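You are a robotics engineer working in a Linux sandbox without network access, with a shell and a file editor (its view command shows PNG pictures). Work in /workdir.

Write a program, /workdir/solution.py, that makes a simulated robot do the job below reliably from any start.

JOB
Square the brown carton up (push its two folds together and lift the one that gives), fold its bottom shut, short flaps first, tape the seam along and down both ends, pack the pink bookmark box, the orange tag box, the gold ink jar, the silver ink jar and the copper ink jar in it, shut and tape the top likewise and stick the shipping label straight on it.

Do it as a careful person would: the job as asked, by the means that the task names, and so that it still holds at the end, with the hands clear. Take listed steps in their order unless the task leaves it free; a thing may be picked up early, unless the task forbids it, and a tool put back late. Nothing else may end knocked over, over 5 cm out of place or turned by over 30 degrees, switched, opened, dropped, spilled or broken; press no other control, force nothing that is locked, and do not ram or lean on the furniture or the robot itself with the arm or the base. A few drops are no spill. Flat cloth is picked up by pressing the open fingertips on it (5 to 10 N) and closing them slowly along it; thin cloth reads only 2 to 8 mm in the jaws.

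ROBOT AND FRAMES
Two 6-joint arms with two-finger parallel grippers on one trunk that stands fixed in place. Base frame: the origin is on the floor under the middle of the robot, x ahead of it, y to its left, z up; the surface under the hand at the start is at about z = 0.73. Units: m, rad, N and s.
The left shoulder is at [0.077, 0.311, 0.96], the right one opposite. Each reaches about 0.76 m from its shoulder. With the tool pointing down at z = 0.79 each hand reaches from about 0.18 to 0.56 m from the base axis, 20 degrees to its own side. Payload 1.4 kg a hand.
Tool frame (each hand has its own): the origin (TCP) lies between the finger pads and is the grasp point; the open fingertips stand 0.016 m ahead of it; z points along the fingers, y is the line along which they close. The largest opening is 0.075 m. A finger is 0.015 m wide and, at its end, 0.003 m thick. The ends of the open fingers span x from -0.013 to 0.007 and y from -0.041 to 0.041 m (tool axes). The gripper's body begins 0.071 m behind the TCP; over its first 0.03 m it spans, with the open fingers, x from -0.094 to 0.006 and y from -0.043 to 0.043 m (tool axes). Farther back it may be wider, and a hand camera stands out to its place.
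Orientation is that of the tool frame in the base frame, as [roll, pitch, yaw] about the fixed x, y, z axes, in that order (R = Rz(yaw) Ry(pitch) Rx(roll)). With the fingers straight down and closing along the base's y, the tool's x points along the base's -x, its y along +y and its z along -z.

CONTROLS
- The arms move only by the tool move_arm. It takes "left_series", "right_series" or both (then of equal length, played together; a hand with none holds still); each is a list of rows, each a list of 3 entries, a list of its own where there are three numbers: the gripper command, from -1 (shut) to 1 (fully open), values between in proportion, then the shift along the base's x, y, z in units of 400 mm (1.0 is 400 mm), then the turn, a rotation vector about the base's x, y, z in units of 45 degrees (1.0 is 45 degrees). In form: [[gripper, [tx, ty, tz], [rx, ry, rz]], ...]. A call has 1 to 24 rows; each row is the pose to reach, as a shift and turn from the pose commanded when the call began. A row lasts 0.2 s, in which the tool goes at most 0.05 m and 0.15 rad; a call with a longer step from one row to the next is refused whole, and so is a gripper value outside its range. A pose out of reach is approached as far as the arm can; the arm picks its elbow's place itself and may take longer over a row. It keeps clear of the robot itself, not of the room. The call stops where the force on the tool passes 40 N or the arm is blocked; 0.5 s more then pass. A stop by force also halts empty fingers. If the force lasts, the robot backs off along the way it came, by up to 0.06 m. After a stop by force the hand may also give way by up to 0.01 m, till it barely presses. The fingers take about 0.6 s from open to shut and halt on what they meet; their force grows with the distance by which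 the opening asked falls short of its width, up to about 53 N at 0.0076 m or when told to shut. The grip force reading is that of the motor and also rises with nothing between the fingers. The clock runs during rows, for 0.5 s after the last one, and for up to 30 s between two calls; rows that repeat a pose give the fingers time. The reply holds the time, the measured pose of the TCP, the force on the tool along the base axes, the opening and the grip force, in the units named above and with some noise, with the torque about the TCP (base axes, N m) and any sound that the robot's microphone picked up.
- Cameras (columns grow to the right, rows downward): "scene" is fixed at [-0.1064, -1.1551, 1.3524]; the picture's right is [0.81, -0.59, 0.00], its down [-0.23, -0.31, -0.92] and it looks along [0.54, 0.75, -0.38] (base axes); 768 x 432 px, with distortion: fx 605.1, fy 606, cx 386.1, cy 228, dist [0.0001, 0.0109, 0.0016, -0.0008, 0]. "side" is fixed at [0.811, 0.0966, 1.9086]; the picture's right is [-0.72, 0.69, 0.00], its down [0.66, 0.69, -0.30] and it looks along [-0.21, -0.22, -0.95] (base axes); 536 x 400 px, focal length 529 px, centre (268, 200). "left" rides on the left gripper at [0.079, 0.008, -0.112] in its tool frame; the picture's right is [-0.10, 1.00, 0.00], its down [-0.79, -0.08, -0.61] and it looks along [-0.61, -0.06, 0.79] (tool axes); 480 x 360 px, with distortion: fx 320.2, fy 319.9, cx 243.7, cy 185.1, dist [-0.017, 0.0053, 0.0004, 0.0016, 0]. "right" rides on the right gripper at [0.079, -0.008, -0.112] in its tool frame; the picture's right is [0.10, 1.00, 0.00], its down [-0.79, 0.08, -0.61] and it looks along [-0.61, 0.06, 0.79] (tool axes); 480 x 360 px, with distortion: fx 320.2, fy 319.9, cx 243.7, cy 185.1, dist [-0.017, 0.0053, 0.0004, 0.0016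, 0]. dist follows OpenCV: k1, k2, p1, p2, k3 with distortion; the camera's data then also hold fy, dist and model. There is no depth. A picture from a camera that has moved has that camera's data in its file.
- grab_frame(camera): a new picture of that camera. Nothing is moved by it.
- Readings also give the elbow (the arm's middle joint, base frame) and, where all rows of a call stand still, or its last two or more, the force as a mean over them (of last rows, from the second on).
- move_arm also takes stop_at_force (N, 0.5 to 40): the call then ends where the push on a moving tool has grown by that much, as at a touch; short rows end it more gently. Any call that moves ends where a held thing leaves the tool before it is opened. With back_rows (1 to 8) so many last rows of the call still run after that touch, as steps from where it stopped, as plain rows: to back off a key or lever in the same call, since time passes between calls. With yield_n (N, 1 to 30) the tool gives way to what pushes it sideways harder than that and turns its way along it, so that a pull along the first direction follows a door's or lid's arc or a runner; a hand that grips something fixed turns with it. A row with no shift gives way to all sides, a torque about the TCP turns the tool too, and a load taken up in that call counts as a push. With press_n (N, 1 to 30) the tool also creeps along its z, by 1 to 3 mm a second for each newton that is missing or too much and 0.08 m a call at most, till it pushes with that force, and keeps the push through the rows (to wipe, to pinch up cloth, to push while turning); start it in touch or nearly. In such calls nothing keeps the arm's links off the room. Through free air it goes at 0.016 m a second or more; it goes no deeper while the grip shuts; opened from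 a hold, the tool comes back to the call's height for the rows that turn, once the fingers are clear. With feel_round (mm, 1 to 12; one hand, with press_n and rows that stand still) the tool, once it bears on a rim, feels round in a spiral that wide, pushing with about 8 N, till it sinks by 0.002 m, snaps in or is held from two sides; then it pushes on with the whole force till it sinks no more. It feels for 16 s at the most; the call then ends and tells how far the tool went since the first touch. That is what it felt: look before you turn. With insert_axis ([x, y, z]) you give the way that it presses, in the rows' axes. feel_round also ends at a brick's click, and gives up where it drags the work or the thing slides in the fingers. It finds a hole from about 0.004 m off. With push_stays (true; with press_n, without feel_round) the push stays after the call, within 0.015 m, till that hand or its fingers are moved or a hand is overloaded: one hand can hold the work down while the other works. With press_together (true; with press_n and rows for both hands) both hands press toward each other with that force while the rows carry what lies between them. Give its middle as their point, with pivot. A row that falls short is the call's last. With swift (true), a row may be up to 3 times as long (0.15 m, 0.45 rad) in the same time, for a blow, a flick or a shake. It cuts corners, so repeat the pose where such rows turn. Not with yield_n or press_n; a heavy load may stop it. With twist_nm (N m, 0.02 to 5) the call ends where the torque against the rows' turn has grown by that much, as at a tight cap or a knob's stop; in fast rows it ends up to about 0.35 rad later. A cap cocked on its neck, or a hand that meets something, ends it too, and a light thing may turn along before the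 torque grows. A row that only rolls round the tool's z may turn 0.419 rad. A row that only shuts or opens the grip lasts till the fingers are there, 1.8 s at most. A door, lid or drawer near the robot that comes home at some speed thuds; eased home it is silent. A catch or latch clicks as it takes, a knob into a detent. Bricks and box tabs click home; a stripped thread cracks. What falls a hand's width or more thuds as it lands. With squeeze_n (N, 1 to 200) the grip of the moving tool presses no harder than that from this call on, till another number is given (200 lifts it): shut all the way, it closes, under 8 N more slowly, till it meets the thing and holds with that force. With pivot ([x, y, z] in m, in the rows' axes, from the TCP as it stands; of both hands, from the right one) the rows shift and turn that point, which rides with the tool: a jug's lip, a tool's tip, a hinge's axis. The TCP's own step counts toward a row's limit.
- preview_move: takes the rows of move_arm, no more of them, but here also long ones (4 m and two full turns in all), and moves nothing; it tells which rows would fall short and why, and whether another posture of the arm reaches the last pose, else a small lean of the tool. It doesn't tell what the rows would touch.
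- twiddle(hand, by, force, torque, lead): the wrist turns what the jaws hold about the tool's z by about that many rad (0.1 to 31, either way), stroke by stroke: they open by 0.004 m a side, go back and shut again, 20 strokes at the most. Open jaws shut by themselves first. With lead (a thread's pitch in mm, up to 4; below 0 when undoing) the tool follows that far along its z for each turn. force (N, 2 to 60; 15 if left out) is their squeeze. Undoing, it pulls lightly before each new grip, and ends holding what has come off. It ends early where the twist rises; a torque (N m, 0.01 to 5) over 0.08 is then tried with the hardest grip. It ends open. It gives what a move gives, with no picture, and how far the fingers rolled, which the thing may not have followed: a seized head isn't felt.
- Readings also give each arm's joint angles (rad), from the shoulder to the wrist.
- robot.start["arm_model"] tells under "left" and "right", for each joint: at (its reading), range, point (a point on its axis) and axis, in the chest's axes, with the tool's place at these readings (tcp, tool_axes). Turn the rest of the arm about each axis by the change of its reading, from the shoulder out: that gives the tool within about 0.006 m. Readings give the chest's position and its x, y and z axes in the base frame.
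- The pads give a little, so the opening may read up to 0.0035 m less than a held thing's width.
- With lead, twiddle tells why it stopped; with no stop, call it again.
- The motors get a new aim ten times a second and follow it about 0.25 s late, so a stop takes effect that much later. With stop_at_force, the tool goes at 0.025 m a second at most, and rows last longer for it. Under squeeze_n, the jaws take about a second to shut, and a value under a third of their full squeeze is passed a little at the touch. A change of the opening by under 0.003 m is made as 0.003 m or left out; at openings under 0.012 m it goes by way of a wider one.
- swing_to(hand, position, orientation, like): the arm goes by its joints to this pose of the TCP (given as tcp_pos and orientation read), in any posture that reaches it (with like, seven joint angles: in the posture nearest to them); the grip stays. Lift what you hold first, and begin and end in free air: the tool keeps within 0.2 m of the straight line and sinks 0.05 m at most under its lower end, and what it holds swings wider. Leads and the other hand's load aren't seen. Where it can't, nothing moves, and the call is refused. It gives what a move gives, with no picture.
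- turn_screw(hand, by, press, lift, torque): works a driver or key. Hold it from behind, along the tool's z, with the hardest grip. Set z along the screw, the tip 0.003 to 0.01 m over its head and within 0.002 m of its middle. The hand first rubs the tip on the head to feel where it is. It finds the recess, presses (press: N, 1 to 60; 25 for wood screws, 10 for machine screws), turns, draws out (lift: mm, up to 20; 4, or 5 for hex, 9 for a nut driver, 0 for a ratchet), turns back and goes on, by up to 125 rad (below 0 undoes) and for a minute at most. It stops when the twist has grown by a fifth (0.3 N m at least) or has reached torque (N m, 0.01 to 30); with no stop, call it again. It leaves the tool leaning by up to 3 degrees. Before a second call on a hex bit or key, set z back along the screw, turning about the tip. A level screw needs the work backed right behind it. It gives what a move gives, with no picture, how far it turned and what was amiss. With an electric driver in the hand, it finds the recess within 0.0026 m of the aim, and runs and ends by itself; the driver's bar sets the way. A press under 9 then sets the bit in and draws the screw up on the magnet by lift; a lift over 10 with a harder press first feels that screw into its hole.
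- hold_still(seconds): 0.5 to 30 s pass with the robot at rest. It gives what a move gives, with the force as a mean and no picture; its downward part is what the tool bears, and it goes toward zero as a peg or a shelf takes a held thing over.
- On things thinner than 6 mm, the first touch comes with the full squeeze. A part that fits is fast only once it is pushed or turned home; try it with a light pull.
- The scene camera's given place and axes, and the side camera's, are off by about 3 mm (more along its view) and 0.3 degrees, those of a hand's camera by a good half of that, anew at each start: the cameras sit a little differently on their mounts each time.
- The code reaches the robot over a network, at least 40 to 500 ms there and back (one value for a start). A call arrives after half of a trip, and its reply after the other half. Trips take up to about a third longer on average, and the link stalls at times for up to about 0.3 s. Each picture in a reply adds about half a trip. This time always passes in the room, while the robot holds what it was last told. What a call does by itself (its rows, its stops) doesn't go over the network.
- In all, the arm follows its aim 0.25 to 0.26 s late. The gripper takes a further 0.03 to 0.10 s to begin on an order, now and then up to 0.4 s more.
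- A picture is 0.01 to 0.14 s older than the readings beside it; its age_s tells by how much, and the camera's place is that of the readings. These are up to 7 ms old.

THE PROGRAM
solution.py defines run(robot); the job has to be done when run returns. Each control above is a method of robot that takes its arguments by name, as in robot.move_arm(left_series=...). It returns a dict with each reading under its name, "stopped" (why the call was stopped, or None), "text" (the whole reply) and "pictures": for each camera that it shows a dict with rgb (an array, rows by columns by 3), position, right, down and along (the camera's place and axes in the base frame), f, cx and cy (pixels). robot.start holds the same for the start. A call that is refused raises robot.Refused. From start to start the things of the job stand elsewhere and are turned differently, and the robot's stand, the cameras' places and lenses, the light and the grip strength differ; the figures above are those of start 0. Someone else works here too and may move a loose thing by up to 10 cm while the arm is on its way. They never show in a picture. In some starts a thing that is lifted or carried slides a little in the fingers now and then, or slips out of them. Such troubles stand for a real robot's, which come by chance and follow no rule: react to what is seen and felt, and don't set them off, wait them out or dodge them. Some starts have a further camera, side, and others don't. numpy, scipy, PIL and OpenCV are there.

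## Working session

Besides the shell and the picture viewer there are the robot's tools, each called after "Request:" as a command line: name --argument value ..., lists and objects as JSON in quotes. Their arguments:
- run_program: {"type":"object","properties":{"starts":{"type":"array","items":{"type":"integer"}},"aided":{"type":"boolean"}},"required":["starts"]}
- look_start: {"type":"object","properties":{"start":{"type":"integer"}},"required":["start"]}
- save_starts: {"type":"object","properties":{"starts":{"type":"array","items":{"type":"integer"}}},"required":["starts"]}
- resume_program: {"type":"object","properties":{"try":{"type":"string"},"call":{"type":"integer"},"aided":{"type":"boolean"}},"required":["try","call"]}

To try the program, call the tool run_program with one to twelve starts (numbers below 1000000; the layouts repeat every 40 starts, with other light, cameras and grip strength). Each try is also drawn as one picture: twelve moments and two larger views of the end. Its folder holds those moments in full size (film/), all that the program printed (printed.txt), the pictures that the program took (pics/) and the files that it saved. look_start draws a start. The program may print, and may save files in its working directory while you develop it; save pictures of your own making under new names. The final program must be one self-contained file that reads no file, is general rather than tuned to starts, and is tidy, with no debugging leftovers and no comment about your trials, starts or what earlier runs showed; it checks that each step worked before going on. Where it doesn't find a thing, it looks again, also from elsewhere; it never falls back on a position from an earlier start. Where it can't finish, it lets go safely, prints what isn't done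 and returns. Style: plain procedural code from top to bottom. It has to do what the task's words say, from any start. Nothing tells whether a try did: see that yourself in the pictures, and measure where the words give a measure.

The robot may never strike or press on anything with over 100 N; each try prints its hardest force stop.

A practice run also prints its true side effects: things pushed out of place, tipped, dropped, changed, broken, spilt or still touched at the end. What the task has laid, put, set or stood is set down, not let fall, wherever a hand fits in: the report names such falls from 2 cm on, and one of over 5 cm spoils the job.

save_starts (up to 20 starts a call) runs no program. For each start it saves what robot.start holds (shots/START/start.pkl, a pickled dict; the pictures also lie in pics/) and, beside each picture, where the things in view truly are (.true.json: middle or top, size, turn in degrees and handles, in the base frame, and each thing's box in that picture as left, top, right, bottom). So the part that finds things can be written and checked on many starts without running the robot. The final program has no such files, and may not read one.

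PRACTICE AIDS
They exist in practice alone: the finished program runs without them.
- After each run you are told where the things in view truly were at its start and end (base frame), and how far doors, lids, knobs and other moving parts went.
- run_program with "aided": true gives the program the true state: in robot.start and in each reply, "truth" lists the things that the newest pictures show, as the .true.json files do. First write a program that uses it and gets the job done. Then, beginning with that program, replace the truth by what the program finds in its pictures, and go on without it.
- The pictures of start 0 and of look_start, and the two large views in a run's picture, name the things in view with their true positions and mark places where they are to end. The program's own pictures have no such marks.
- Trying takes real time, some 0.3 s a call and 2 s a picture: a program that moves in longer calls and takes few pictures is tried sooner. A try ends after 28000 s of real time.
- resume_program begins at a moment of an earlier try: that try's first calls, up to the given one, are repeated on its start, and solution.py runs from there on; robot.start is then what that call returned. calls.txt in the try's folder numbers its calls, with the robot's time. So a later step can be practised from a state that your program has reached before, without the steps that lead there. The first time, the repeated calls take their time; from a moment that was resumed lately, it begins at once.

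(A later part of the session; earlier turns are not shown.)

```bash
cd /workdir && cat src/see.py src/things.py src/survey.py
```

```text
# ---------------------------------------------------------------- pictures

# A colour's direction from the table's hue (red over green, green over blue), its tolerance, and the strengths between which it sets in.
HUES = {'tan': (52, 38, 0.25, 0.65), 'card': (60, 50, 0.1, 0.45), 'pink': (-38, 18, 0.05, 0.18), 'orange': (50, 16, 0.17, 0.35),
        'gold': (73, 8, 0.15, 0.4), 'copper': (42, 11, 0.17, 0.4), 'green': (165, 28, 0.08, 0.2), 'red': (-5, 22, 0.1, 0.3), 'tape': (60, 14, 0.2, 0.4)}
CUBE = np.array([[x, y, z] for x in (-1, 1) for y in (-1, 1) for z in (-1, 1)], float)
DRUM = np.array([heading(a) + z * EZ for a in range(0, 360, 15) for z in (-1, 1)])


def ramp(v, low, high):
    return np.clip((v - low) / (high - low), 0, 1)


def nudged(at, by):
    return at[0] + by[:3], from_rotvec(by[3:6]) @ at[1]


def picture(name, shot=None):
    """A camera's view: where it stood, its lens, brightness and hues without the lens's distortion, and what the arms hide."""
    shot = shot or grab(name)
    K = np.array([[shot['f'], 0, shot['cx'] - 0.5], [0, shot.get('fy', shot['f']), shot['cy'] - 0.5], [0, 0, 1]])
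    rgba = cv2.undistort(np.dstack([shot['rgb'], np.ones(shot['rgb'].shape[:2])]).astype(np.float32), K, np.array(shot.get('dist', np.zeros(5)), float))
    sharp, soft = [cv2.GaussianBlur(rgba[..., :3], (0, 0), blur) + 10 for blur in (0.6, 1.0)]
    view = dict(name=name, K=K, look=np.dstack([sharp.mean(2), 3 * (soft[..., 0] - soft[..., 1]), 2 * (soft[..., 1] - soft[..., 2])]),
                hues=np.log(soft[..., :2] / soft[..., 1:]), free=(rgba[..., 3] > 0.99).astype(np.uint8), arms=np.zeros((0, 4)), likeness={})
    view['pose'] = vec(*shot['position']), Rotation.from_matrix(np.array([shot[k] for k in ('right', 'down', 'along')]).T).as_matrix()
    if name in HANDS:
        p, R = read_pose(name)
        view.update(q=read_joints(name), mount=(R.T @ (view['pose'][0] - p), R.T @ view['pose'][1]))
        view['pose'] = within(pose(name), view['mount'])
        fingers = hand_shape(name, width(name))[:64, :3]
        for side in (0, 1):
            ends = np.vstack([fingers[side::2], fingers[side::2] * vec(1, 0, 1) + (side - 0.5) * width(name) * EY])
            cv2.fillConvexPoly(view['free'], cv2.convexHull(pixels(dict(view, pose=view['mount']), ends)[0].astype(np.int32)), 0)
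        view['free'][int(K[1, 2] + 0.32 * K[1, 1]):] = 0
    else:
        view['pose'] = nudged(view['pose'], S['nudge'].get(name, np.zeros(6)))
    view['free'] = cv2.erode(view['free'], np.ones((11, 11), np.uint8), borderValue=0)
    for hand in HANDS:
        middles, radii, _ = arm_balls(hand, read_joints(hand), hand_shape(hand, width(hand)))
        upper = middles[-1] + np.linspace(0, 1, 6)[:, None] * (shoulder(hand) - middles[-1])
        balls = np.vstack([np.c_[middles, np.maximum(radii, 0.012) + 0.004], np.c_[upper, np.full(6, 0.05)]])
        view['arms'] = np.vstack([view['arms'], balls[-14 - len(S['held'][hand]):-14] if hand == name else balls])
    return view


def pixels(view, points):
    """Where points lie in a picture, and their depth."""
    h = (points - view['pose'][0]) @ (view['pose'][1] @ view['K'].T)
    return h[..., :2] / np.maximum(h[..., 2:], 0.001), h[..., 2]


def sample(image, uv):
    return cv2.remap(image, uv.reshape(-1, uv.shape[-2], 2).astype(np.float32), None, cv2.INTER_LINEAR).reshape(uv.shape[:-1] + image.shape[2:])


def likeness(view, colour):
    """How much each pixel has a colour, from 0 to 1; of warm and white only differences count."""
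    if colour not in view['likeness']:
        *cast, tan = np.median(S['cast'].get(view['name'], [(-0.04, 0.07, 0.22)]), 0)
        (a, b), light = np.moveaxis(view['hues'] - cast, 2, 0), view['look'][..., 0]
        if colour == 'warm':
            like = np.minimum(a + b, 0.5) / 0.12
        elif colour == 'white':
            like = np.log(light) / 0.4 - np.maximum(np.hypot(a, b) - 0.15, 0) / 0.1
        elif colour == 'silver':
            like = ramp(0.5 * a + b, 0.08, -0.08) * ramp(np.abs(a - 0.4 * b), 0.16, 0.09)
        else:
            direction, tolerance, weak, strong = HUES[colour]
            strength = (a + b) / tan if colour in ('tan', 'card') else np.hypot(a, b)
            like = ramp(strength, weak, strong) * ramp(np.abs(wrap(np.degrees(np.arctan2(b, a)) - direction)), 1.8 * tolerance, tolerance) * ramp(light, 18, 30)
        view['likeness'][colour] = like.astype(np.float32)
    return view['likeness'][colour]


def crossings(origin, points, boxes):
    """For rays from an origin through points, the share of the way at which each enters each box, or infinity."""
    middle, axes, half = [np.array(part) for part in zip(*boxes)]
    start, way = np.einsum('bi,bij->bj', origin - middle, axes), np.einsum('ni,bij->nbj', points - origin, axes) + 1e-12
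    near, far = ((-np.sign(way) * half - start) / way).max(-1), ((np.sign(way) * half - start) / way).min(-1)
    return np.where((near < far) & (near > 0), near, np.inf)


def in_sight(view, points, boxes):
    origin, (uv, depth) = view['pose'][0], pixels(view, points)
    rays, balls = points - origin, view['arms'][:, :3] - origin
    length = np.linalg.norm(rays, axis=1)
    along = np.clip(rays @ balls.T / length[:, None], 0, length[:, None])
    hidden = ((balls ** 2).sum(1) - 2 * along * (rays @ balls.T) / length[:, None] + along ** 2 < view['arms'][:, 3] ** 2).any(1)
    if len(boxes):
        hidden |= crossings(origin, points, boxes).min(1) < 1
    return (depth > 0.03) & (sample(view['free'], uv[None])[0] > 0) & ~hidden


def balance(view, parts):
    """Notes the hue that the table has round the flat carton in this camera, and how much warmer the carton is."""
    line = contour(view, parts, [], 0.005)
    if len(line['points']) > 30:
        table, card = [np.median(sample(view['hues'], pixels(view, line['points'][None] + side * line['out'])[0])[0], 0) for side in (0.025, -0.015)]
        S['cast'].setdefault(view['name'], []).append(np.r_[table, np.clip((card - table).sum(), 0.12, 0.3)])


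# ---------------------------------------------------------------- fitting shapes to pictures

def vertices(parts):
    """A part is a box, its colour, and CUBE or DRUM for its form."""
    return [middle + (form * half) @ axes.T for (middle, axes, half), _, form in parts]


def contour(view, parts, others, spacing):
    """Points on the outlines of parts, each between two vertices, with the direction out of the outline.
    Where others is a list of boxes, only the points that the view shows."""
    origin, rows, first, every = view['pose'][0], [np.zeros((0, 4))], 0, vertices(parts)
    for i, ends in enumerate(every):
        uv, depth = pixels(view, ends)
        if depth.min() > 0.02:
            a = cv2.convexHull(uv.astype(np.float32), returnPoints=False)[:, 0]
            b = np.roll(a, -1)
            lengths = np.linalg.norm(ends[b] - ends[a], axis=1)
            gone = np.arange(spacing / 2, lengths.sum(), spacing)
            j = np.searchsorted(lengths.cumsum(), gone)
            rows.append(np.c_[first + a[j], first + b[j], 1 - (lengths.cumsum()[j] - gone) / lengths[j], np.full(len(j), i)])
        first += len(ends)
    rows, every = np.vstack(rows), np.vstack(every)
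    (a, b, part), share = rows[:, [0, 1, 3]].T.astype(int), rows[:, 2:3]
    points = every[a] + (every[b] - every[a]) * share
    out = np.cross(every[b] - every[a], points - origin)
    out /= np.linalg.norm(out, axis=1, keepdims=True) + 1e-12
    line = dict(a=a, b=b, share=share, points=points, out=out, colour=np.array([p[1] for p in parts])[part])
    if not len(points):
        return dict(line, backed=np.zeros(0, bool))
    hits = crossings(origin, points + 0.003 * out, [p[0] for p in parts])
    hits[np.arange(len(part)), part] = np.inf
    hits[(np.array([p[1] for p in parts]) != line['colour'][:, None]) & (hits > 0.98)] = np.inf
    behind = (hits.min(1) - 1) * np.linalg.norm(points - origin, axis=1)
    keep = (behind > 0.012) & (others is None or in_sight(view, points, others))
    return {key: value[keep] for key, value in dict(line, backed=np.isfinite(behind)).items()}


def colours(view, line, uv):
    """How much pixels have the colour of the outline's point that they belong to; the points run along the first axis."""
    found = np.zeros(uv.shape[:-1], np.float32)
    for colour in set(line['colour']):
        found[line['colour'] == colour] = sample(likeness(view, colour), uv[line['colour'] == colour])
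    return found


def edges(view, line, reach):
    """The likeliest edge within a reach of each point of an outline: how far out it lies, how sure it is, and a pixel's size there."""
    pixel = pixels(view, line['points'])[1] / view['K'][0, 0]
    count = int(max(reach / np.median(pixel), 1.5) * 2)
    offsets = np.arange(-count - 6, count + 7) / 2
    uv = pixels(view, line['points'][:, None] + (pixel[:, None] * offsets)[..., None] * line['out'][:, None])[0]
    look, own, free = sample(view['look'], uv), np.clip(colours(view, line, uv), 0, 1), sample(view['free'], uv)
    drop, lit = look[:, 4:-8] - look[:, 8:-4], np.isin(line['colour'], ('card', 'white'))[:, None]
    change = np.where(lit, np.maximum(drop @ vec(1, 0.4, 0.6), 0), np.linalg.norm(drop, axis=-1))
    inner, outer = np.maximum(own[:, :-12], own[:, 2:-10]), np.minimum(own[:, 12:], own[:, 10:-2])
    sure = change / (change + 0.1 * np.maximum(look[:, :-12, 0], look[:, 12:, 0]) + 3) * (0.15 + 0.85 * inner) * (1 - np.where(line['backed'][:, None], 0.4, 0.75 * outer * ~lit)) * free[:, 6:-6]
    sure[:, 1:-1] *= (change[:, 1:-1] >= change[:, 2:]) & (change[:, 1:-1] >= change[:, :-2])
    j = 1 + (sure * np.exp(-0.5 * (offsets[6:-6] * 2 / count) ** 2))[:, 1:-1].argmax(1)
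    i = np.arange(len(j))
    before, peak, after = change[i, j - 1], change[i, j], change[i, j + 1]
    fine = np.clip((after - before) / (4 * peak - 2 * before - 2 * after + 1e-9), -0.5, 0.5)
    return (offsets[j + 6] + fine / 2) * pixel, sure[i, j], pixel


def cover(view, parts, move, margin):
    """How well an outline parts its colour from the rest, for each of many ways in which move shifts its points."""
    line = contour(view, parts, None, 1.5 * margin)
    line = {key: value[~line['backed']] for key, value in line.items()}
    if not len(line['points']):
        return 0
    inner, outer = [pixels(view, move(line['points'] + side * margin * line['out']).swapaxes(0, 1))[0] for side in (-1, 1)]
    return ((np.clip(colours(view, line, inner) - colours(view, line, outer), -0.5, 1) - 0.2) * sample(view['free'], inner) * sample(view['free'], outer)).sum(0)


def search(make, views, others, middle, extent, step, yaws):
    """Of the free places within an extent of a middle and these turns, the one at which make(x, y, yaw) covers its colours best."""
    shifts = np.array([[x, y, 0] for x in np.arange(-extent[0], extent[0], step) for y in np.arange(-extent[1], extent[1], step)])
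    scores = np.zeros((len(yaws), len(shifts)))
    for view in views:
        for i, yaw in enumerate(yaws):
            scores[i] += cover(view, make(vec(*middle[:2], yaw)), lambda points: points + shifts[:, None], step)
    if len(others):
        scores[:, gaps(make(vec(*middle[:2], 0))[0][0][0] + shifts, others) < 0.01] = -np.inf
    i, j = np.unravel_index(scores.argmax(), scores.shape)
    return vec(*(middle[:2] + shifts[j, :2]), yaws[i])


def refine(make, x, spread, views, others, slops, reaches, spacing=0.007):
    """Fits the numbers x of the shape make(x) to the edges in views, each of which may be off by its slop in place and turn.
    Gives x, the share of the outline that was found, and for all numbers (x, then six a view) their changes and what is known of them."""
    n, prior = len(x), np.concatenate([spread] + [np.repeat(slop, 3) for slop in slops])
    change, known, found = np.zeros(len(prior)), np.eye(len(prior)), []
    for reach in reaches:
        parts = make(x + change[:n])
        slopes = np.stack([np.vstack(vertices(make(x + change[:n] + 0.01 * d))) - np.vstack(vertices(parts)) for d in np.diag(spread)] or [np.vstack(vertices(parts))], -1)[..., :n] / 0.01
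        rows, found = [np.zeros((0, len(prior) + 3))], []
        for i, view in enumerate(views):
            view = dict(view, pose=nudged(view['pose'], change[n + 6 * i:n + 6 * i + 6]))
            line = contour(view, parts, others, spacing)
            if len(line['points']) > 3:
                miss, sure, pixel = edges(view, line, reach)
                J = np.zeros((len(miss), len(prior)))
                J[:, :n] = np.einsum('ni,nij->nj', line['out'], slopes[line['a']] + (slopes[line['b']] - slopes[line['a']]) * line['share'][..., None])
                J[:, n + 6 * i:n + 6 * i + 6] = -np.c_[line['out'], np.cross(line['points'] - view['pose'][0], line['out'])] * np.repeat(slops[i], 3)
                rows.append(np.c_[J, miss, sure ** 2, np.hypot(pixel, 0.0007)])
                found += list(((sure > 0.25) & (np.abs(miss) < 2 * pixel + 0.001))[~line['backed']])
        rows, step = np.vstack(rows), np.zeros(len(prior))
        J, (miss, sure, size) = rows[:, :-3], rows[:, -3:].T
        for tolerance in (1, 0.5, 0.3, 0.25):
            weight = sure / size ** 2 / (1 + ((miss - J @ step) / np.maximum(tolerance * reach, size)) ** 2) ** 2
            known = J.T * weight @ J + np.eye(len(prior))
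            step = np.linalg.solve(known, J.T @ (weight * miss) - change / prior)
        change += step * prior
    return x + change[:n], np.sum(found) / (len(found) + 8), change, known / np.outer(prior, prior)


# ---------------------------------------------------------------- how the things look

def part(at, middle, half, colour, form=CUBE):
    return box(at[0] + at[1] @ middle, at[1], half), colour, form


def placed(x, z):
    return vec(x[0], x[1], z), rot(EZ, x[2])


def flat_carton(x):
    u = heading(x[2])
    return carton(vec(x[0], x[1], TABLE + 0.0061), np.stack([u, EZ, cross(u, EZ)], 1), 2, np.zeros(8))


def carton_parts(c):
    return [(plate, 'tan', CUBE) for plate in plates(c)]


def flat_parts(x, colour='card'):
    """The upper face of the flat carton."""
    every = plates(flat_carton(x))
    return [(box(every[k][0] + THIN * EZ - trim * every[k][1][:, 1], every[k][1], every[k][2] - vec(0, trim, THIN)), colour, CUBE)
            for k, trim in ((1, 0), (2, 0), (5, 0.0004), (6, 0.0009), (9, 0.0004), (10, 0.0009))]
THIN = 0.0015


def thing_parts(name, x):
    """The parts by which a loose thing is known, at a place and turn x."""
    at = placed(x, TABLE)
    if name == 'flat':
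        return flat_parts(x)
    if name == 'gun':
        return [part(at, vec(0, 0, 0.029), (0.055, 0.055, 0.024), 'tape', DRUM), part(at, vec(0, 0, 0.054), (0.038, 0.038, 0.001), 'red', DRUM),
                part(at, vec(-0.125, -0.025, 0.029), (0.065, 0.011, 0.015), 'red')]
    if name == 'label':
        return [part(at, vec(0, 0, 0.0752), (0.05, 0.038, 0.0002), 'white'), part(at, vec(0.033, 0, 0.037), (0.059, 0.06, 0.037), 'silver')]
    if name == 'tray':
        return [part(at, vec(0, 0, 0.005), (0.125, 0.1, 0.005), 'green')]
    if name in JARS:
        return [part(at, vec(0, 0, 0.037), (0.0185, 0.0185, 0.006), name, DRUM)]
    return [part(at, vec(0, 0, 0.003 + SIZES[name][2] / 2), SIZES[name] / 2, name)]


# ---------------------------------------------------------------- calibration

FAULT_SPREAD = vec(0.02, 0.035, 0.035, 0.07, 0.07, 0.1, 0.012, 0.012, 0.004, 0.012, 0.012)


def vantage_points(hand, parts, count):
    """Joint angles, as different as can be, from which a hand's camera sees the flat carton."""
    at, axes = camera_mount(hand)
    sight, outline = unit(axes @ vec(0, -0.17, 1)), np.vstack(vertices(parts))
    R = np.concatenate([tool_axes()] * 3)
    p = outline.mean(0) - np.repeat([0.3, 0.36, 0.43], len(tool_axes()))[:, None] * (R @ sight) - R @ at
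    local = ((outline - p[:, None]) @ R - at) @ axes
    shown = ((np.abs(local[..., 0]) < 0.72 * local[..., 2]) & (np.abs(local[..., 1] + 0.12 * local[..., 2]) < 0.42 * local[..., 2])).mean(1)
    good = (pose_costs(hand, p, R, obstacles(), S['want'][OTHER[hand]], 0) < 1.5) & ((R @ sight)[:, 2] < -0.55) & (shown > 0.75)
    q = joints(hand, p[good], R[good])
    if len(q) < count:
        raise Trouble('the %s camera cannot be brought over the carton' % hand)
    chosen = [q[((R @ sight)[good, 2] - shown[good]).argmin()]]
    while len(chosen) < count:
        chosen.append(q[np.min([np.linalg.norm((q - c) * vec(2, 1.5, 1.5, 1.2, 1.2, 0.6), axis=1) for c in chosen], 0).argmax()])
    for i in range(1, count):
        chosen[i:] = sorted(chosen[i:], key=lambda c: np.abs(c - chosen[i - 1]).max())
    return chosen


def sight_carton(view, x, wide):
    """Corrects a view's pose by the flat carton; the pose may be off by wide degrees. Gives the share of the outline found, the pose and what is known of it."""
    p, R = view['pose']
    grid = np.linspace(-wide, wide, 15)
    spins = np.array([from_rotvec(R @ np.radians([a, b, c])) for a in grid for b in grid for c in grid[1::2]])
    scores = cover(view, flat_parts(x, 'warm'), lambda points: p + (points - p) @ spins, 0.012)
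    view = dict(view, pose=(p, spins[np.argmax(scores)] @ R))
    balance(view, flat_parts(x))
    if view['name'] not in S['cast']:
        return 0, view['pose'], None
    parts, slop = flat_parts(x), (0.02, 0.06) if view['name'] in HANDS else (0.008, 0.005)
    _, found, change, known = refine(lambda _: parts, vec(), vec(), [view], [], [slop], (0.02, 0.012, 0.007, 0.004, 0.003, 0.002), 0.005)
    return found, nudged(view['pose'], change), known


def fit_fault(hand, views):
    """The arm's faults that explain best where its camera was found to be."""
    def misses(fault):
        poses = [within(true_pose(hand, view['q'], fault), view['mount']) for view in views]
        return np.concatenate([view['weight'] @ np.r_[p - view['pose'][0], rotvec(R @ view['pose'][1].T)] for view, (p, R) in zip(views, poses)] + [fault / FAULT_SPREAD])

    fit = least_squares(misses, S['fault'][hand], x_scale=FAULT_SPREAD, loss='soft_l1', f_scale=2)
    S['fault'][hand] = fit.x
    return fit.fun


def calibrate(hand, x, count=8):
    """Looks at the flat carton from several postures and learns how the arm's readings differ from where its hand is."""
    views, S['grip'][hand] = [], -1
    for q in vantage_points(hand, flat_parts(x), count):
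        travel(hand, true_pose(hand, q))
        view = picture(hand)
        ways = [x] if views else [x, x + vec(0, 0, 180)]
        (found, view['pose'], known), way = max(((sight_carton(view, way, 11 if len(views) < 3 else 5), way) for way in ways), key=lambda r: r[0][0])
        log('sight', hand, round(found, 2), way)
        if found > 0.6:
            x = way
            view['weight'] = np.linalg.inv(np.linalg.cholesky(4 * np.linalg.inv(known) + np.diag(np.repeat([0.001, 0.003], 3) ** 2)))
            views.append(view)
            miss = fit_fault(hand, views)
            log('   fault', np.round(S['fault'][hand] * np.r_[[57.3] * 6, [1000] * 3, 57.3, 57.3], 1), np.abs(miss[:-11]).mean().round(2))
    return x, views
```

```bash
cd /workdir && cat src/dbg.py src/carton.py exp/common.py src/square.py src/turn.py
```

```text
import pickle
REC = open('rec.pkl', 'wb')
LOG = open('log.txt', 'w')
np.set_printoptions(precision=4, suppress=True, linewidth=200, legacy='1.25')


def log(*a):
    print(*a, file=LOG, flush=True)


def slim(r):
    return {k: v for k, v in r.items() if k != 'pictures'}


def dump(*a):
    pickle.dump(a, REC)
    REC.flush()


def mine():
    return {k: v for k, v in S.items() if k not in ('robot', 'last', 'axes', 'n', 'cache')}


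def trace(r, plan):
    S['n'] = S.get('n', 0) + 1
    dump('move', S['n'], slim(r), mine(), list(plan))
    for h in plan:
        g, G = goal(h)
        log('  #%d %s' % (S['n'], h[0]), (tip(h) * 1000).round(0), 'e', ((tip(h) - g - G @ S['point'][h]) * 1000).round(0), 'F', np.round(r[h + '_wrist_force']), 'w%.1f/%.0f' % (1000 * r[h + '_gripper_width'], r[h + '_finger_force']), (r['stopped'] or '')[:70])
    for line in r['text'].split('\n'):
        if not line.startswith(('t:', 'stop', 'left_', 'right_', 'chest', 'left joints', 'right joints')) and line:
            log('     !', line)


def snap(*cams):
    for cam in cams:
        S['n'] = S.get('n', 0) + 1
        r = S['robot'].grab_frame(camera=cam)
        dump('snap', S['n'], cam, r['pictures'][cam], slim(S['last']), r.get('truth'), {h: np.copy(S['fault'][h]) for h in HANDS})
        if r.get('truth'):
            S['last']['truth'] = r['truth']
    return r['pictures'][cam]


def truth():
    t = S['last'].get('truth') or []
    t = t['things'] if isinstance(t, dict) else t
    return {x['name']: x for x in t}


def state(tag=''):
    t = truth()
    log('   >', '#%d' % S['n'], tag, '; '.join('%s %s' % (n[13:].replace(' flap', '').replace('bottom', 'b').replace('top', 't'), x['now']) for n, x in sorted(t.items()) if 'now' in x and abs(x['now']) > 0.5), [(x['centre'], x['yaw'], x['tilt']) for n, x in t.items() if n == 'brown carton'])


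def wait(t):
    S['n'] = S.get('n', 0) + 1
    S['last'] = S['robot'].hold_still(seconds=t)


def mark(name):
    wait(0.5)
    dump('move', S['n'], slim(S['last']), mine(), [])
    log('MARK', name, S['n'])


def resume(robot, run, n):
    begin(robot)
    f = open('/workdir/runs/%s/rec.pkl' % run, 'rb')
    while True:
        try:
            r = pickle.load(f)
        except EOFError:
            break
        if r[0] == 'move' and r[1] <= n:
            S.update(r[3])
    S['n'] = n
    log('resumed', run, n, robot.start.get('t'))



def grab(name):
    S['n'] = S.get('n', 0) + 1
    r = S['robot'].grab_frame(camera=name)
    S['last'] = {**S['last'], **slim(r)}
    dump('snap', S['n'], name, r['pictures'][name], slim(S['last']), r.get('truth'), {h: np.copy(S['fault'][h]) for h in HANDS}, mine())
    return r['pictures'][name]


# ---------------------------------------------------------------- the carton's model

LONG, WIDE, TALL, CARD, FLAP = 0.22, 0.15, 0.101, 0.0035, 0.0763


def carton(middle, axes, opened, flaps):
    """Axes: along the long walls, across them, bottom to top. Flaps: four at the bottom, four at the top, in degrees inward."""
    return {'middle': np.asarray(middle, float), 'axes': axes, 'opened': float(opened), 'flaps': np.asarray(flaps, float)}


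def folds(c):
    """The middles of the four folds; wall k runs from fold k to the next, and walls 0 and 2 are the long ones."""
    u, v, _ = c['axes'].T
    half = WIDE / 2 * (np.sin(np.radians(c['opened'])) * v - np.cos(np.radians(c['opened'])) * u)
    return c['middle'] + np.array([-LONG / 2 * u - half, LONG / 2 * u - half, LONG / 2 * u + half, -LONG / 2 * u + half])


def hinge(c, k):
    """Middle of the hinge of flap k, with the directions along it, out of the wall and out of the carton's end."""
    a, b = folds(c)[[k % 4, (k + 1) % 4]]
    along, end = unit(b - a), c['axes'][:, 2] * (1 if k > 3 else -1)
    out = cross(along, c['axes'][:, 2])
    return (a + b) / 2 + out * CARD / 2 + end * (0.047 if k % 2 else 0.051), along, out, end


def flap_frame(c, k, angle=None):
    """The hinge of flap k, the direction from it to the flap's edge and the flap's outer normal."""
    at, _, out, end = hinge(c, k)
    a = np.radians(c['flaps'][k] if angle is None else angle)
    return at, np.cos(a) * end - np.sin(a) * out, np.cos(a) * out + np.sin(a) * end


def plates(c):
    """The four walls and the eight flaps as boxes."""
    walls, flaps = [], []
    for k in range(8):
        at, along, out, end = hinge(c, k)
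        _, reach, normal = flap_frame(c, k)
        half = (WIDE if k % 2 else LONG) / 2
        flaps.append(box(at + reach * FLAP / 2, np.stack([along, reach, normal], 1), [half - 0.003, FLAP / 2, CARD / 2]))
        if k < 4:
            walls.append(box(at - end * ((at - c['middle']) @ end), np.stack([along, end, out], 1), [half, TALL / 2, CARD / 2]))
    return walls + flaps


def moved(c, turn=np.eye(3), about=None, by=0):
    about = c['middle'] if about is None else about
    return dict(c, middle=about + turn @ (c['middle'] - about) + by, axes=turn @ c['axes'])


def corners(boxes):
    signs = np.array([[x, y, z] for x in (-1, 1) for y in (-1, 1) for z in (-1, 1)])
    return np.vstack([middle + (signs * half) @ axes.T for middle, axes, half in boxes])


def on_table(c):
    return moved(c, by=(TABLE - corners(plates(c))[:, 2].min()) * EZ)


def note_carton(c):
    S['carton'], S['things']['carton'] = c, plates(c)


def fault37():
    S['fault']['right'] = np.r_[np.radians([-0.2,-0.4,1.4,1.1,-0.8,5.7]), .0105-.0002,0,-.0007, np.radians([-.2,-.35])]
    S['fault']['left'] = np.r_[np.radians([0.6,2.0,-0.9,4.9,-2.0,8.2]), .0155-.001,.001,-.001, np.radians([-.35,-1.4])]

def lean(az, tilt):
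    a, t = np.radians([az, tilt])
    return vec(np.cos(a) * np.sin(t), np.sin(a) * np.sin(t), -np.cos(t))

SIDES = ('front', 'left', 'back', 'right')

def true_carton(*cams):
    """the carton in its own labelling, from the truth"""
    import os
    if os.environ.get('DRY') and 'carton' in S: return S['carton']
    t = dict(truth())
    for cam in cams:
        snap(cam); t.update(truth())
    c = S.get('own') or carton([0, 0, 0], np.eye(3), 2, np.zeros(8))
    c = carton([0, 0, 0], np.eye(3), c['opened'], c['flaps'].copy())
    for n, s, o in (('back', -1, 180), ('left', 1, 0), ('right', 1, 0)):
        if 'brown carton %s wall' % n in t: c['opened'] = o + s * t['brown carton %s wall' % n]['now']
    names = ['brown carton %s wall' % s for s in SIDES] + ['brown carton %s %s flap' % (s, e) for e in ('bottom', 'top') for s in SIDES]
    names[0] = 'brown carton'
    for k in range(8):
        if names[4 + k] in t: c['flaps'][k] = t[names[4 + k]]['now']
    P, Q = [], []
    for i, (n, b) in enumerate(zip(names, plates(c))):
        if n in t:
            P.append(b[0]); Q.append(t[n]['centre'])
            if i > 3: P.append(hinge(c, i - 4)[0]); Q.append(t[n]['pivot'])
    P, Q = np.array(P), np.array(Q)
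    R = Rotation.align_vectors(Q - Q.mean(0), P - P.mean(0))[0].as_matrix()
    c.update(axes=R, middle=Q.mean(0) - R @ P.mean(0))
    S['own'] = c
    log('   > #%d carton' % S.get('n', 0), (c['middle'] * 1000).round(0), 'u', R[:, 0].round(2), 'w', R[:, 2].round(2), 'open %.0f' % c['opened'], c['flaps'].round(0), 'fit %.1f n%d' % (1000 * np.abs(P @ R.T + c['middle'] - Q).max(), len(P)))
    return c

def yawed(deg):
    return rot(EZ, deg)

def true_things(t):
    for n, k in (('pink bookmark box', 'pink'), ('orange tag box', 'orange'), ('gold ink jar', 'gold'), ('silver ink jar', 'silver'), ('copper ink jar', 'copper')):
        if n in t: S['things'][k] = [box(t[n]['centre'], yawed(t[n]['yaw']), vec(*t[n]['size']) / 2)]

def things37():
    S['things'].update(pink=[box([.385,.105,.746], yawed(-90), [.08,.028,.012])], orange=[box([.47,.105,.75], yawed(-90), [.055,.0275,.016])],
        gold=[box([.548,.169,.754], np.eye(3), [.02,.02,.02])], silver=[box([.548,.105,.754], np.eye(3), [.02,.02,.02])], copper=[box([.548,.041,.754], np.eye(3), [.02,.02,.02])],
        tray=[box([.465,.105,.735], np.eye(3), [.125,.1,.005])], feeder=[box([.70,.04,.768], np.eye(3), [.075,.05,.038])],
        gun=[box([.569,-.545,.758], yawed(10), [.056,.056,.028]), box([.45,-.59,.755], yawed(10), [.07,.012,.02]), box([.66,-.57,.758], yawed(10), [.03,.03,.028])],
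        board=[box([.85,-.2,.85], np.eye(3), [.1,.25,.15])])

def true_gun(*cams):
    t = dict(truth())
    for cam in cams:
        snap(cam); t.update(truth())
    for n, x in t.items():
        if 'tape' in n: log('   > #%d' % S.get('n', 0), {k: v for k, v in x.items() if k not in ('box',)})
    if 'red tape gun' in t:
        x = t['red tape gun']
        return lying_gun(vec(*x['centre']) + yawed(x['yaw']) @ vec(.039, .005, 0), x['yaw'])

NAMES = {'pink': 'pink bookmark box', 'orange': 'orange tag box', 'gold': 'gold ink jar', 'silver': 'silver ink jar', 'copper': 'copper ink jar'}

def true_items(name, *cams):
    import os
    if os.environ.get('DRY'):
        if name not in S['things']:
            c = S['carton']; a = seam(c, 1)[1]; A = np.stack([a, cross(EZ, a), EZ], 1)
            note_item(name, c['middle'] * vec(1, 1, 0) + (FLOOR + SIZES[name][2] / 2) * EZ + A @ BERTHS[name], A)
        return
    t = {}
    for cam in cams + ('side', 'scene'):
        snap(cam); t.update(truth())
        if NAMES[name] in t: break
    c = S['carton']; a = seam(c, 1)[1]; A = np.stack([a, cross(EZ, a), EZ], 1)
    for n, full in NAMES.items():
        if full in t:
            x = t[full]; note_item(n, x['centre'], yawed(x['yaw']))
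            if n == name or np.linalg.norm((x['centre'] - c['middle'])[:2]) < .12: log('   > item', n, x['centre'], x['yaw'], x['tilt'], 'in carton', (1000 * (x['centre'] - c['middle']) @ A).round(0))


# ---------------------------------------------------------------- squaring the carton up

FACE = vec(0.007, 0, 0.016)


def stop_pose(foot, u, lean, tilt, height):
    """The left fingers as a stop at the carton's left fold."""
    return touching(foot + height * EZ, rot(cross(u, EZ), -lean) @ rot(u, -tilt) @ frame(-EZ, cross(EZ, u)), -EZ)


def lifter_pose(foot, u, opened, lean, tilt):
    """The flat of the right fingers leaning over the fold that gives."""
    a = np.radians(opened)
    fold = foot - LONG * u + WIDE * (np.sin(a) * EZ - np.cos(a) * u) - min(opened / 15, 1) * (0.002 * EZ + 0.003 * u)
    return tip_at(fold + 0.001 * EZ, rot(cross(u, EZ), -lean) @ frame(-EZ, u) @ rot(EX, tilt), FACE)


def diagonal_push(u, opened, force, down):
    a = np.radians(opened)
    slope = min(np.tan(0.6 * a), WIDE * np.sin(a) / (LONG + WIDE * np.cos(a))) if opened < 90 else 0.7
    return -force * u - down * EZ, force * (u - slope * EZ)


def square_up(place, yaw):
    c, boxes = S['carton'], obstacles('carton')[1:]
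    u = c['axes'][:, 0]
    foot, u2 = folds(c)[1] * vec(1, 1, 0) + TABLE * EZ + 0.001 * u, heading(yaw)
    foot2 = place + TABLE * EZ + LONG / 2 * u2
    S['point']['right'] = FACE
    (stop, _), cost = easiest('left', [((lean - 20) / 40 + abs(tilt - 5) / 40, [(*stop_pose(foot, u, lean, tilt, h), lean, tilt) for h in (0, 0.04)])
                                       for lean in (20, 30, 40) for tilt in (5, 15, 25, 35)], boxes, 0)
    lifter, cost2 = easiest('right', [(abs(tilt) / 40, [(*lifter_pose(foot, u, a, 14, tilt), tilt) for a in (0, 75)]) for tilt in range(-40, 41, 10)], boxes, 0)
    lean, tilt, spin = stop[2], stop[3], lifter[0][2]
    late, cost3 = easiest('right', [(abs(t) / 80, [(*lifter_pose(foot2, u2, a, l, t), t) for a, l in ((75, 5), (100, 14), (135, 25))]) for t in range(-50, 51, 10)], boxes, 0)
    log('square', lean, tilt, spin, late[0][2], cost, cost2, cost3)

    def at(gap, height, rise):
        return dict(left=[stop_pose(foot + gap * u, u, lean, tilt, height)], right=[shifted(lifter_pose(foot, u, 0, 14, spin), rise * EZ - gap * u)])

    for hand, way in at(0.02, 0.04, 0.04).items():
        S['grip'][hand] = -1
        travel(hand, way[0])
    move(**at(0.014, 0.008, 0.009), step=0.015)
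    settle(*HANDS, tries=2)
    move(**at(0.014, -0.004, 0), step=0.003)
    push(left=-3 * EZ)
    move(**at(0, -0.002, 0), step=0.003)
    push(left=-8 * u - 3 * EZ, right=6 * u)
    go('right', *at(0, 0, 0.023)['right'], step=0.005)
    push(left=-26 * u - 8 * EZ, right=26 * u)
    for opened, force in ((15, 26), (20, 22), (25, 18), (30, 15), (40, 10), (50, 7), (60, 5), (75, 4)):
        left, right = diagonal_push(u, opened, force, 2 + force / 5)
        move(left=[stop_pose(foot, u, lean, tilt, -0.002) + (left,)], right=[lifter_pose(foot, u, opened, 14, spin) + (right,)], step=0.01, rest=0)
    true_carton('scene')

    def bent(t, opened, force, off=0):
        way = heading(bearing(u) + t * wrap(yaw - bearing(u)))
        left, right = diagonal_push(way, opened, force, 0)
        late_lean = np.interp(opened, [80, 100, 135], [14 - 9 * t, 14, 25])
        return dict(left=[stop_pose(foot + (foot2 - foot) * t, way, max(lean, np.interp(opened, [75, 90], [0, 62])), tilt + (5 - tilt) * t, np.interp(opened, [75, 90], [0.004, 0.02])) + (left,)],
                    right=[shifted(lifter_pose(foot + (foot2 - foot) * t, way, opened, late_lean, spin + (late[0][2] - spin) * t), off * EZ) + (right,)])

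    for t, opened in ((0.1, 75), (0.4, 75), (0.7, 75), (1, 75), (1, 90), (1, 105), (1, 120), (1, 135)):
        move(**bent(t, opened, 4), step=0.01, rest=0)
        if opened in (75, 135): true_carton('scene')
    wait(2)
    for opened, off in ((120, 0), (105, 0.002), (95, 0.008), (90, 0.018)):
        move(**bent(1, opened, 0, off), step=0.01, rest=0)
    move(left=[shifted(goal('left'), 0.04 * u2 + 0.03 * EZ)], right=[shifted(goal('right'), 0.01 * EZ - 0.04 * u2)])
    S['point']['right'] = TIP


# ---------------------------------------------------------------- turning the carton over

def lay_down(place, yaw):
    """Clasps the standing carton between the two hands' fingertips and lifts it, so that it swings onto its far wall."""
    c = S['carton']
    along = seam(c, 0)[1]
    spot = c['axes'].T @ (0.042 * cross(along, EZ) - 0.022 * EZ)
    turn = wrap(yaw - bearing(along), 180)
    start, end = c['middle'] + c['axes'] @ spot, place + rot(EZ, turn) @ rot(along, -90) @ c['axes'] @ spot
    states = []
    for tipped, share, lift in ((0, 0, 0), (25, 0, 0), (50, 0, 0.006), (105, 0.5, 0.03), (105, 1, 0.03), (90, 1, 0)):
        s = on_table(moved(c, rot(EZ, turn * share) @ rot(along, -tipped)))
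        states.append((moved(s, by=(start + (end - start) * share - s['middle'] - s['axes'] @ spot) * vec(1, 1, 0) + lift * EZ), rot(EZ, turn * share) @ along))
    ways, sides = {}, {'left': 1, 'right': -1}
    for hand, side in sides.items():
        S['grip'][hand] = -1
        stages = [touches(s['middle'] + s['axes'] @ spot - side * (LONG / 2 + CARD) * line, side * line, boxes=obstacles('carton'), soft=plates(s), force=6 * line)
                  for s, line in states]
        for i in (0, -1):
            stages[i]['off'] = -0.03 * side * states[i][1]
        ways[hand], cost = plan(hand, stages)
        log('clasp', hand, round(cost, 1), [(R[:, 2].round(2), R[:, 0].round(1)) for p, R in ways[hand][::len(states) - 1]])

    def at(i, gap=0.0, force=0):
        return {h: [shifted(ways[h][i], -gap * side * states[i][1]) + (force * side * states[i][1],)] for h, side in sides.items()}

    for hand, way in at(0, 0.025).items():
        travel(hand, way[0][:2])
    settle(*HANDS, tries=1)
    move(**at(0, 0.002), step=0.01, rest=0)
    for i in range(len(states)):
        move(**at(i, 0, 6), step=0.01, turn=0.08, rest=8 if i == 2 else 1)
        t = true_carton('scene'); log('   fingers in carton', [(1000 * t['axes'].T @ (tip(h) - t['middle'])).round(0) for h in HANDS])
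    move(**at(-1))
    move(**at(-1, 0.03), step=0.015)
    note_carton(states[-1][0])


def swinging(c, axis, angle, place, yaw):
    """States of a carton that is lifted, tipped about a level axis, turned by yaw and set down at a place."""
    def state(share, lift):
        s = on_table(moved(c, rot(EZ, yaw * share ** 1.5) @ rot(axis, angle * min(1, 1.15 * share))))
        return moved(s, by=(place - c['middle']) * vec(1, 1, 0) * share + lift * EZ)

    count = int(max(abs(angle), abs(yaw)) / 20) + 2
    return [c] + [state(i / count, 0.018) for i in range(count + 1)] + [state(1, 0)]


def flap_holds(hand, states, flaps):
    """The easiest way to take the carton through its states by one of these flaps: cost and tool poses, the first and last off the flap."""
    best, c, boxes = (np.inf, None), states[0], obstacles('carton')
    for k in flaps:
        at, reach, normal = flap_frame(c, k)
        spots = [at + reach * (FLAP - 0.018) + hinge(c, k)[1] * side for side in (-0.025, 0, 0.025)]
        p, R = [np.concatenate(part) for part in zip(*[pinches(spot, normal, 0)['poses'] for spot in spots])]
        off = p + 0.05 * reach - 0.02 * R[..., 2]
        cost = sum(pose_costs(hand, at, R, boxes + plates(c), None, 0.035) for at in (p, off)) + 100 * (R[..., 2] @ reach > -0.3)
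        p, off, R, cost = p[cost < 20], off[cost < 20], R[cost < 20], cost[cost < 20]
        way = [(s['middle'] + (at - c['middle']) @ c['axes'] @ s['axes'].T, s['axes'] @ c['axes'].T @ R)
               for s, at in [(c, off)] + [(s, p) for s in states] + [(states[-1], off)]]
        if len(cost):
            cost = cost + np.max([pose_costs(hand, p, R, boxes) for p, R in way], 0)
            i = cost.argmin()
            best = min(best, (cost[i], [(p[i], R[i]) for p, R in way]), key=lambda b: b[0])
    return best


def take_round(choices, flaps):
    """Takes the carton by a flap through the easiest of several lists of states."""
    (cost, way), states = min(((flap_holds('right', states, flaps), states) for states in choices), key=lambda b: b[0][0])
    log('round', cost, [i for i, s in enumerate(choices) if s is states], way and [way[i][1][:, 2].round(2) for i in (0, -1)])
    open_to('right', 0.035)
    travel('right', way[0])
    settle('right', tries=1)
    go('right', way[1], step=0.02)
    grip('right', 0, rows=4, squeeze_n=15)
    go('right', *way[2:-2], step=0.02, turn=0.1)
    true_carton('scene')
    go('right', shifted(way[-2], -0.003 * EZ), step=0.006)
    grip('right', 0.035, squeeze_n=200)
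    go('right', way[-1], step=0.02)
    note_carton(states[-1])


def stand_up(end, place):
    """Stands the lying carton at a place with this end up."""
    c = S['carton']
    axis = cross(hinge(c, 4 * end)[3], EZ)
    take_round([swinging(c, axis, 90, place, yaw) for yaw in range(-150, -90, 10)], range(4 * end, 4 * end + 4))


def slew(end, place, yaw):
    """Brings the standing carton to a place, its long walls along yaw."""
    c = S['carton']
    take_round([swinging(c, EX, 0, place, wrap(yaw - bearing(c['axes'][:, 0]), 180))], range(4 * end, 4 * end + 4))
```

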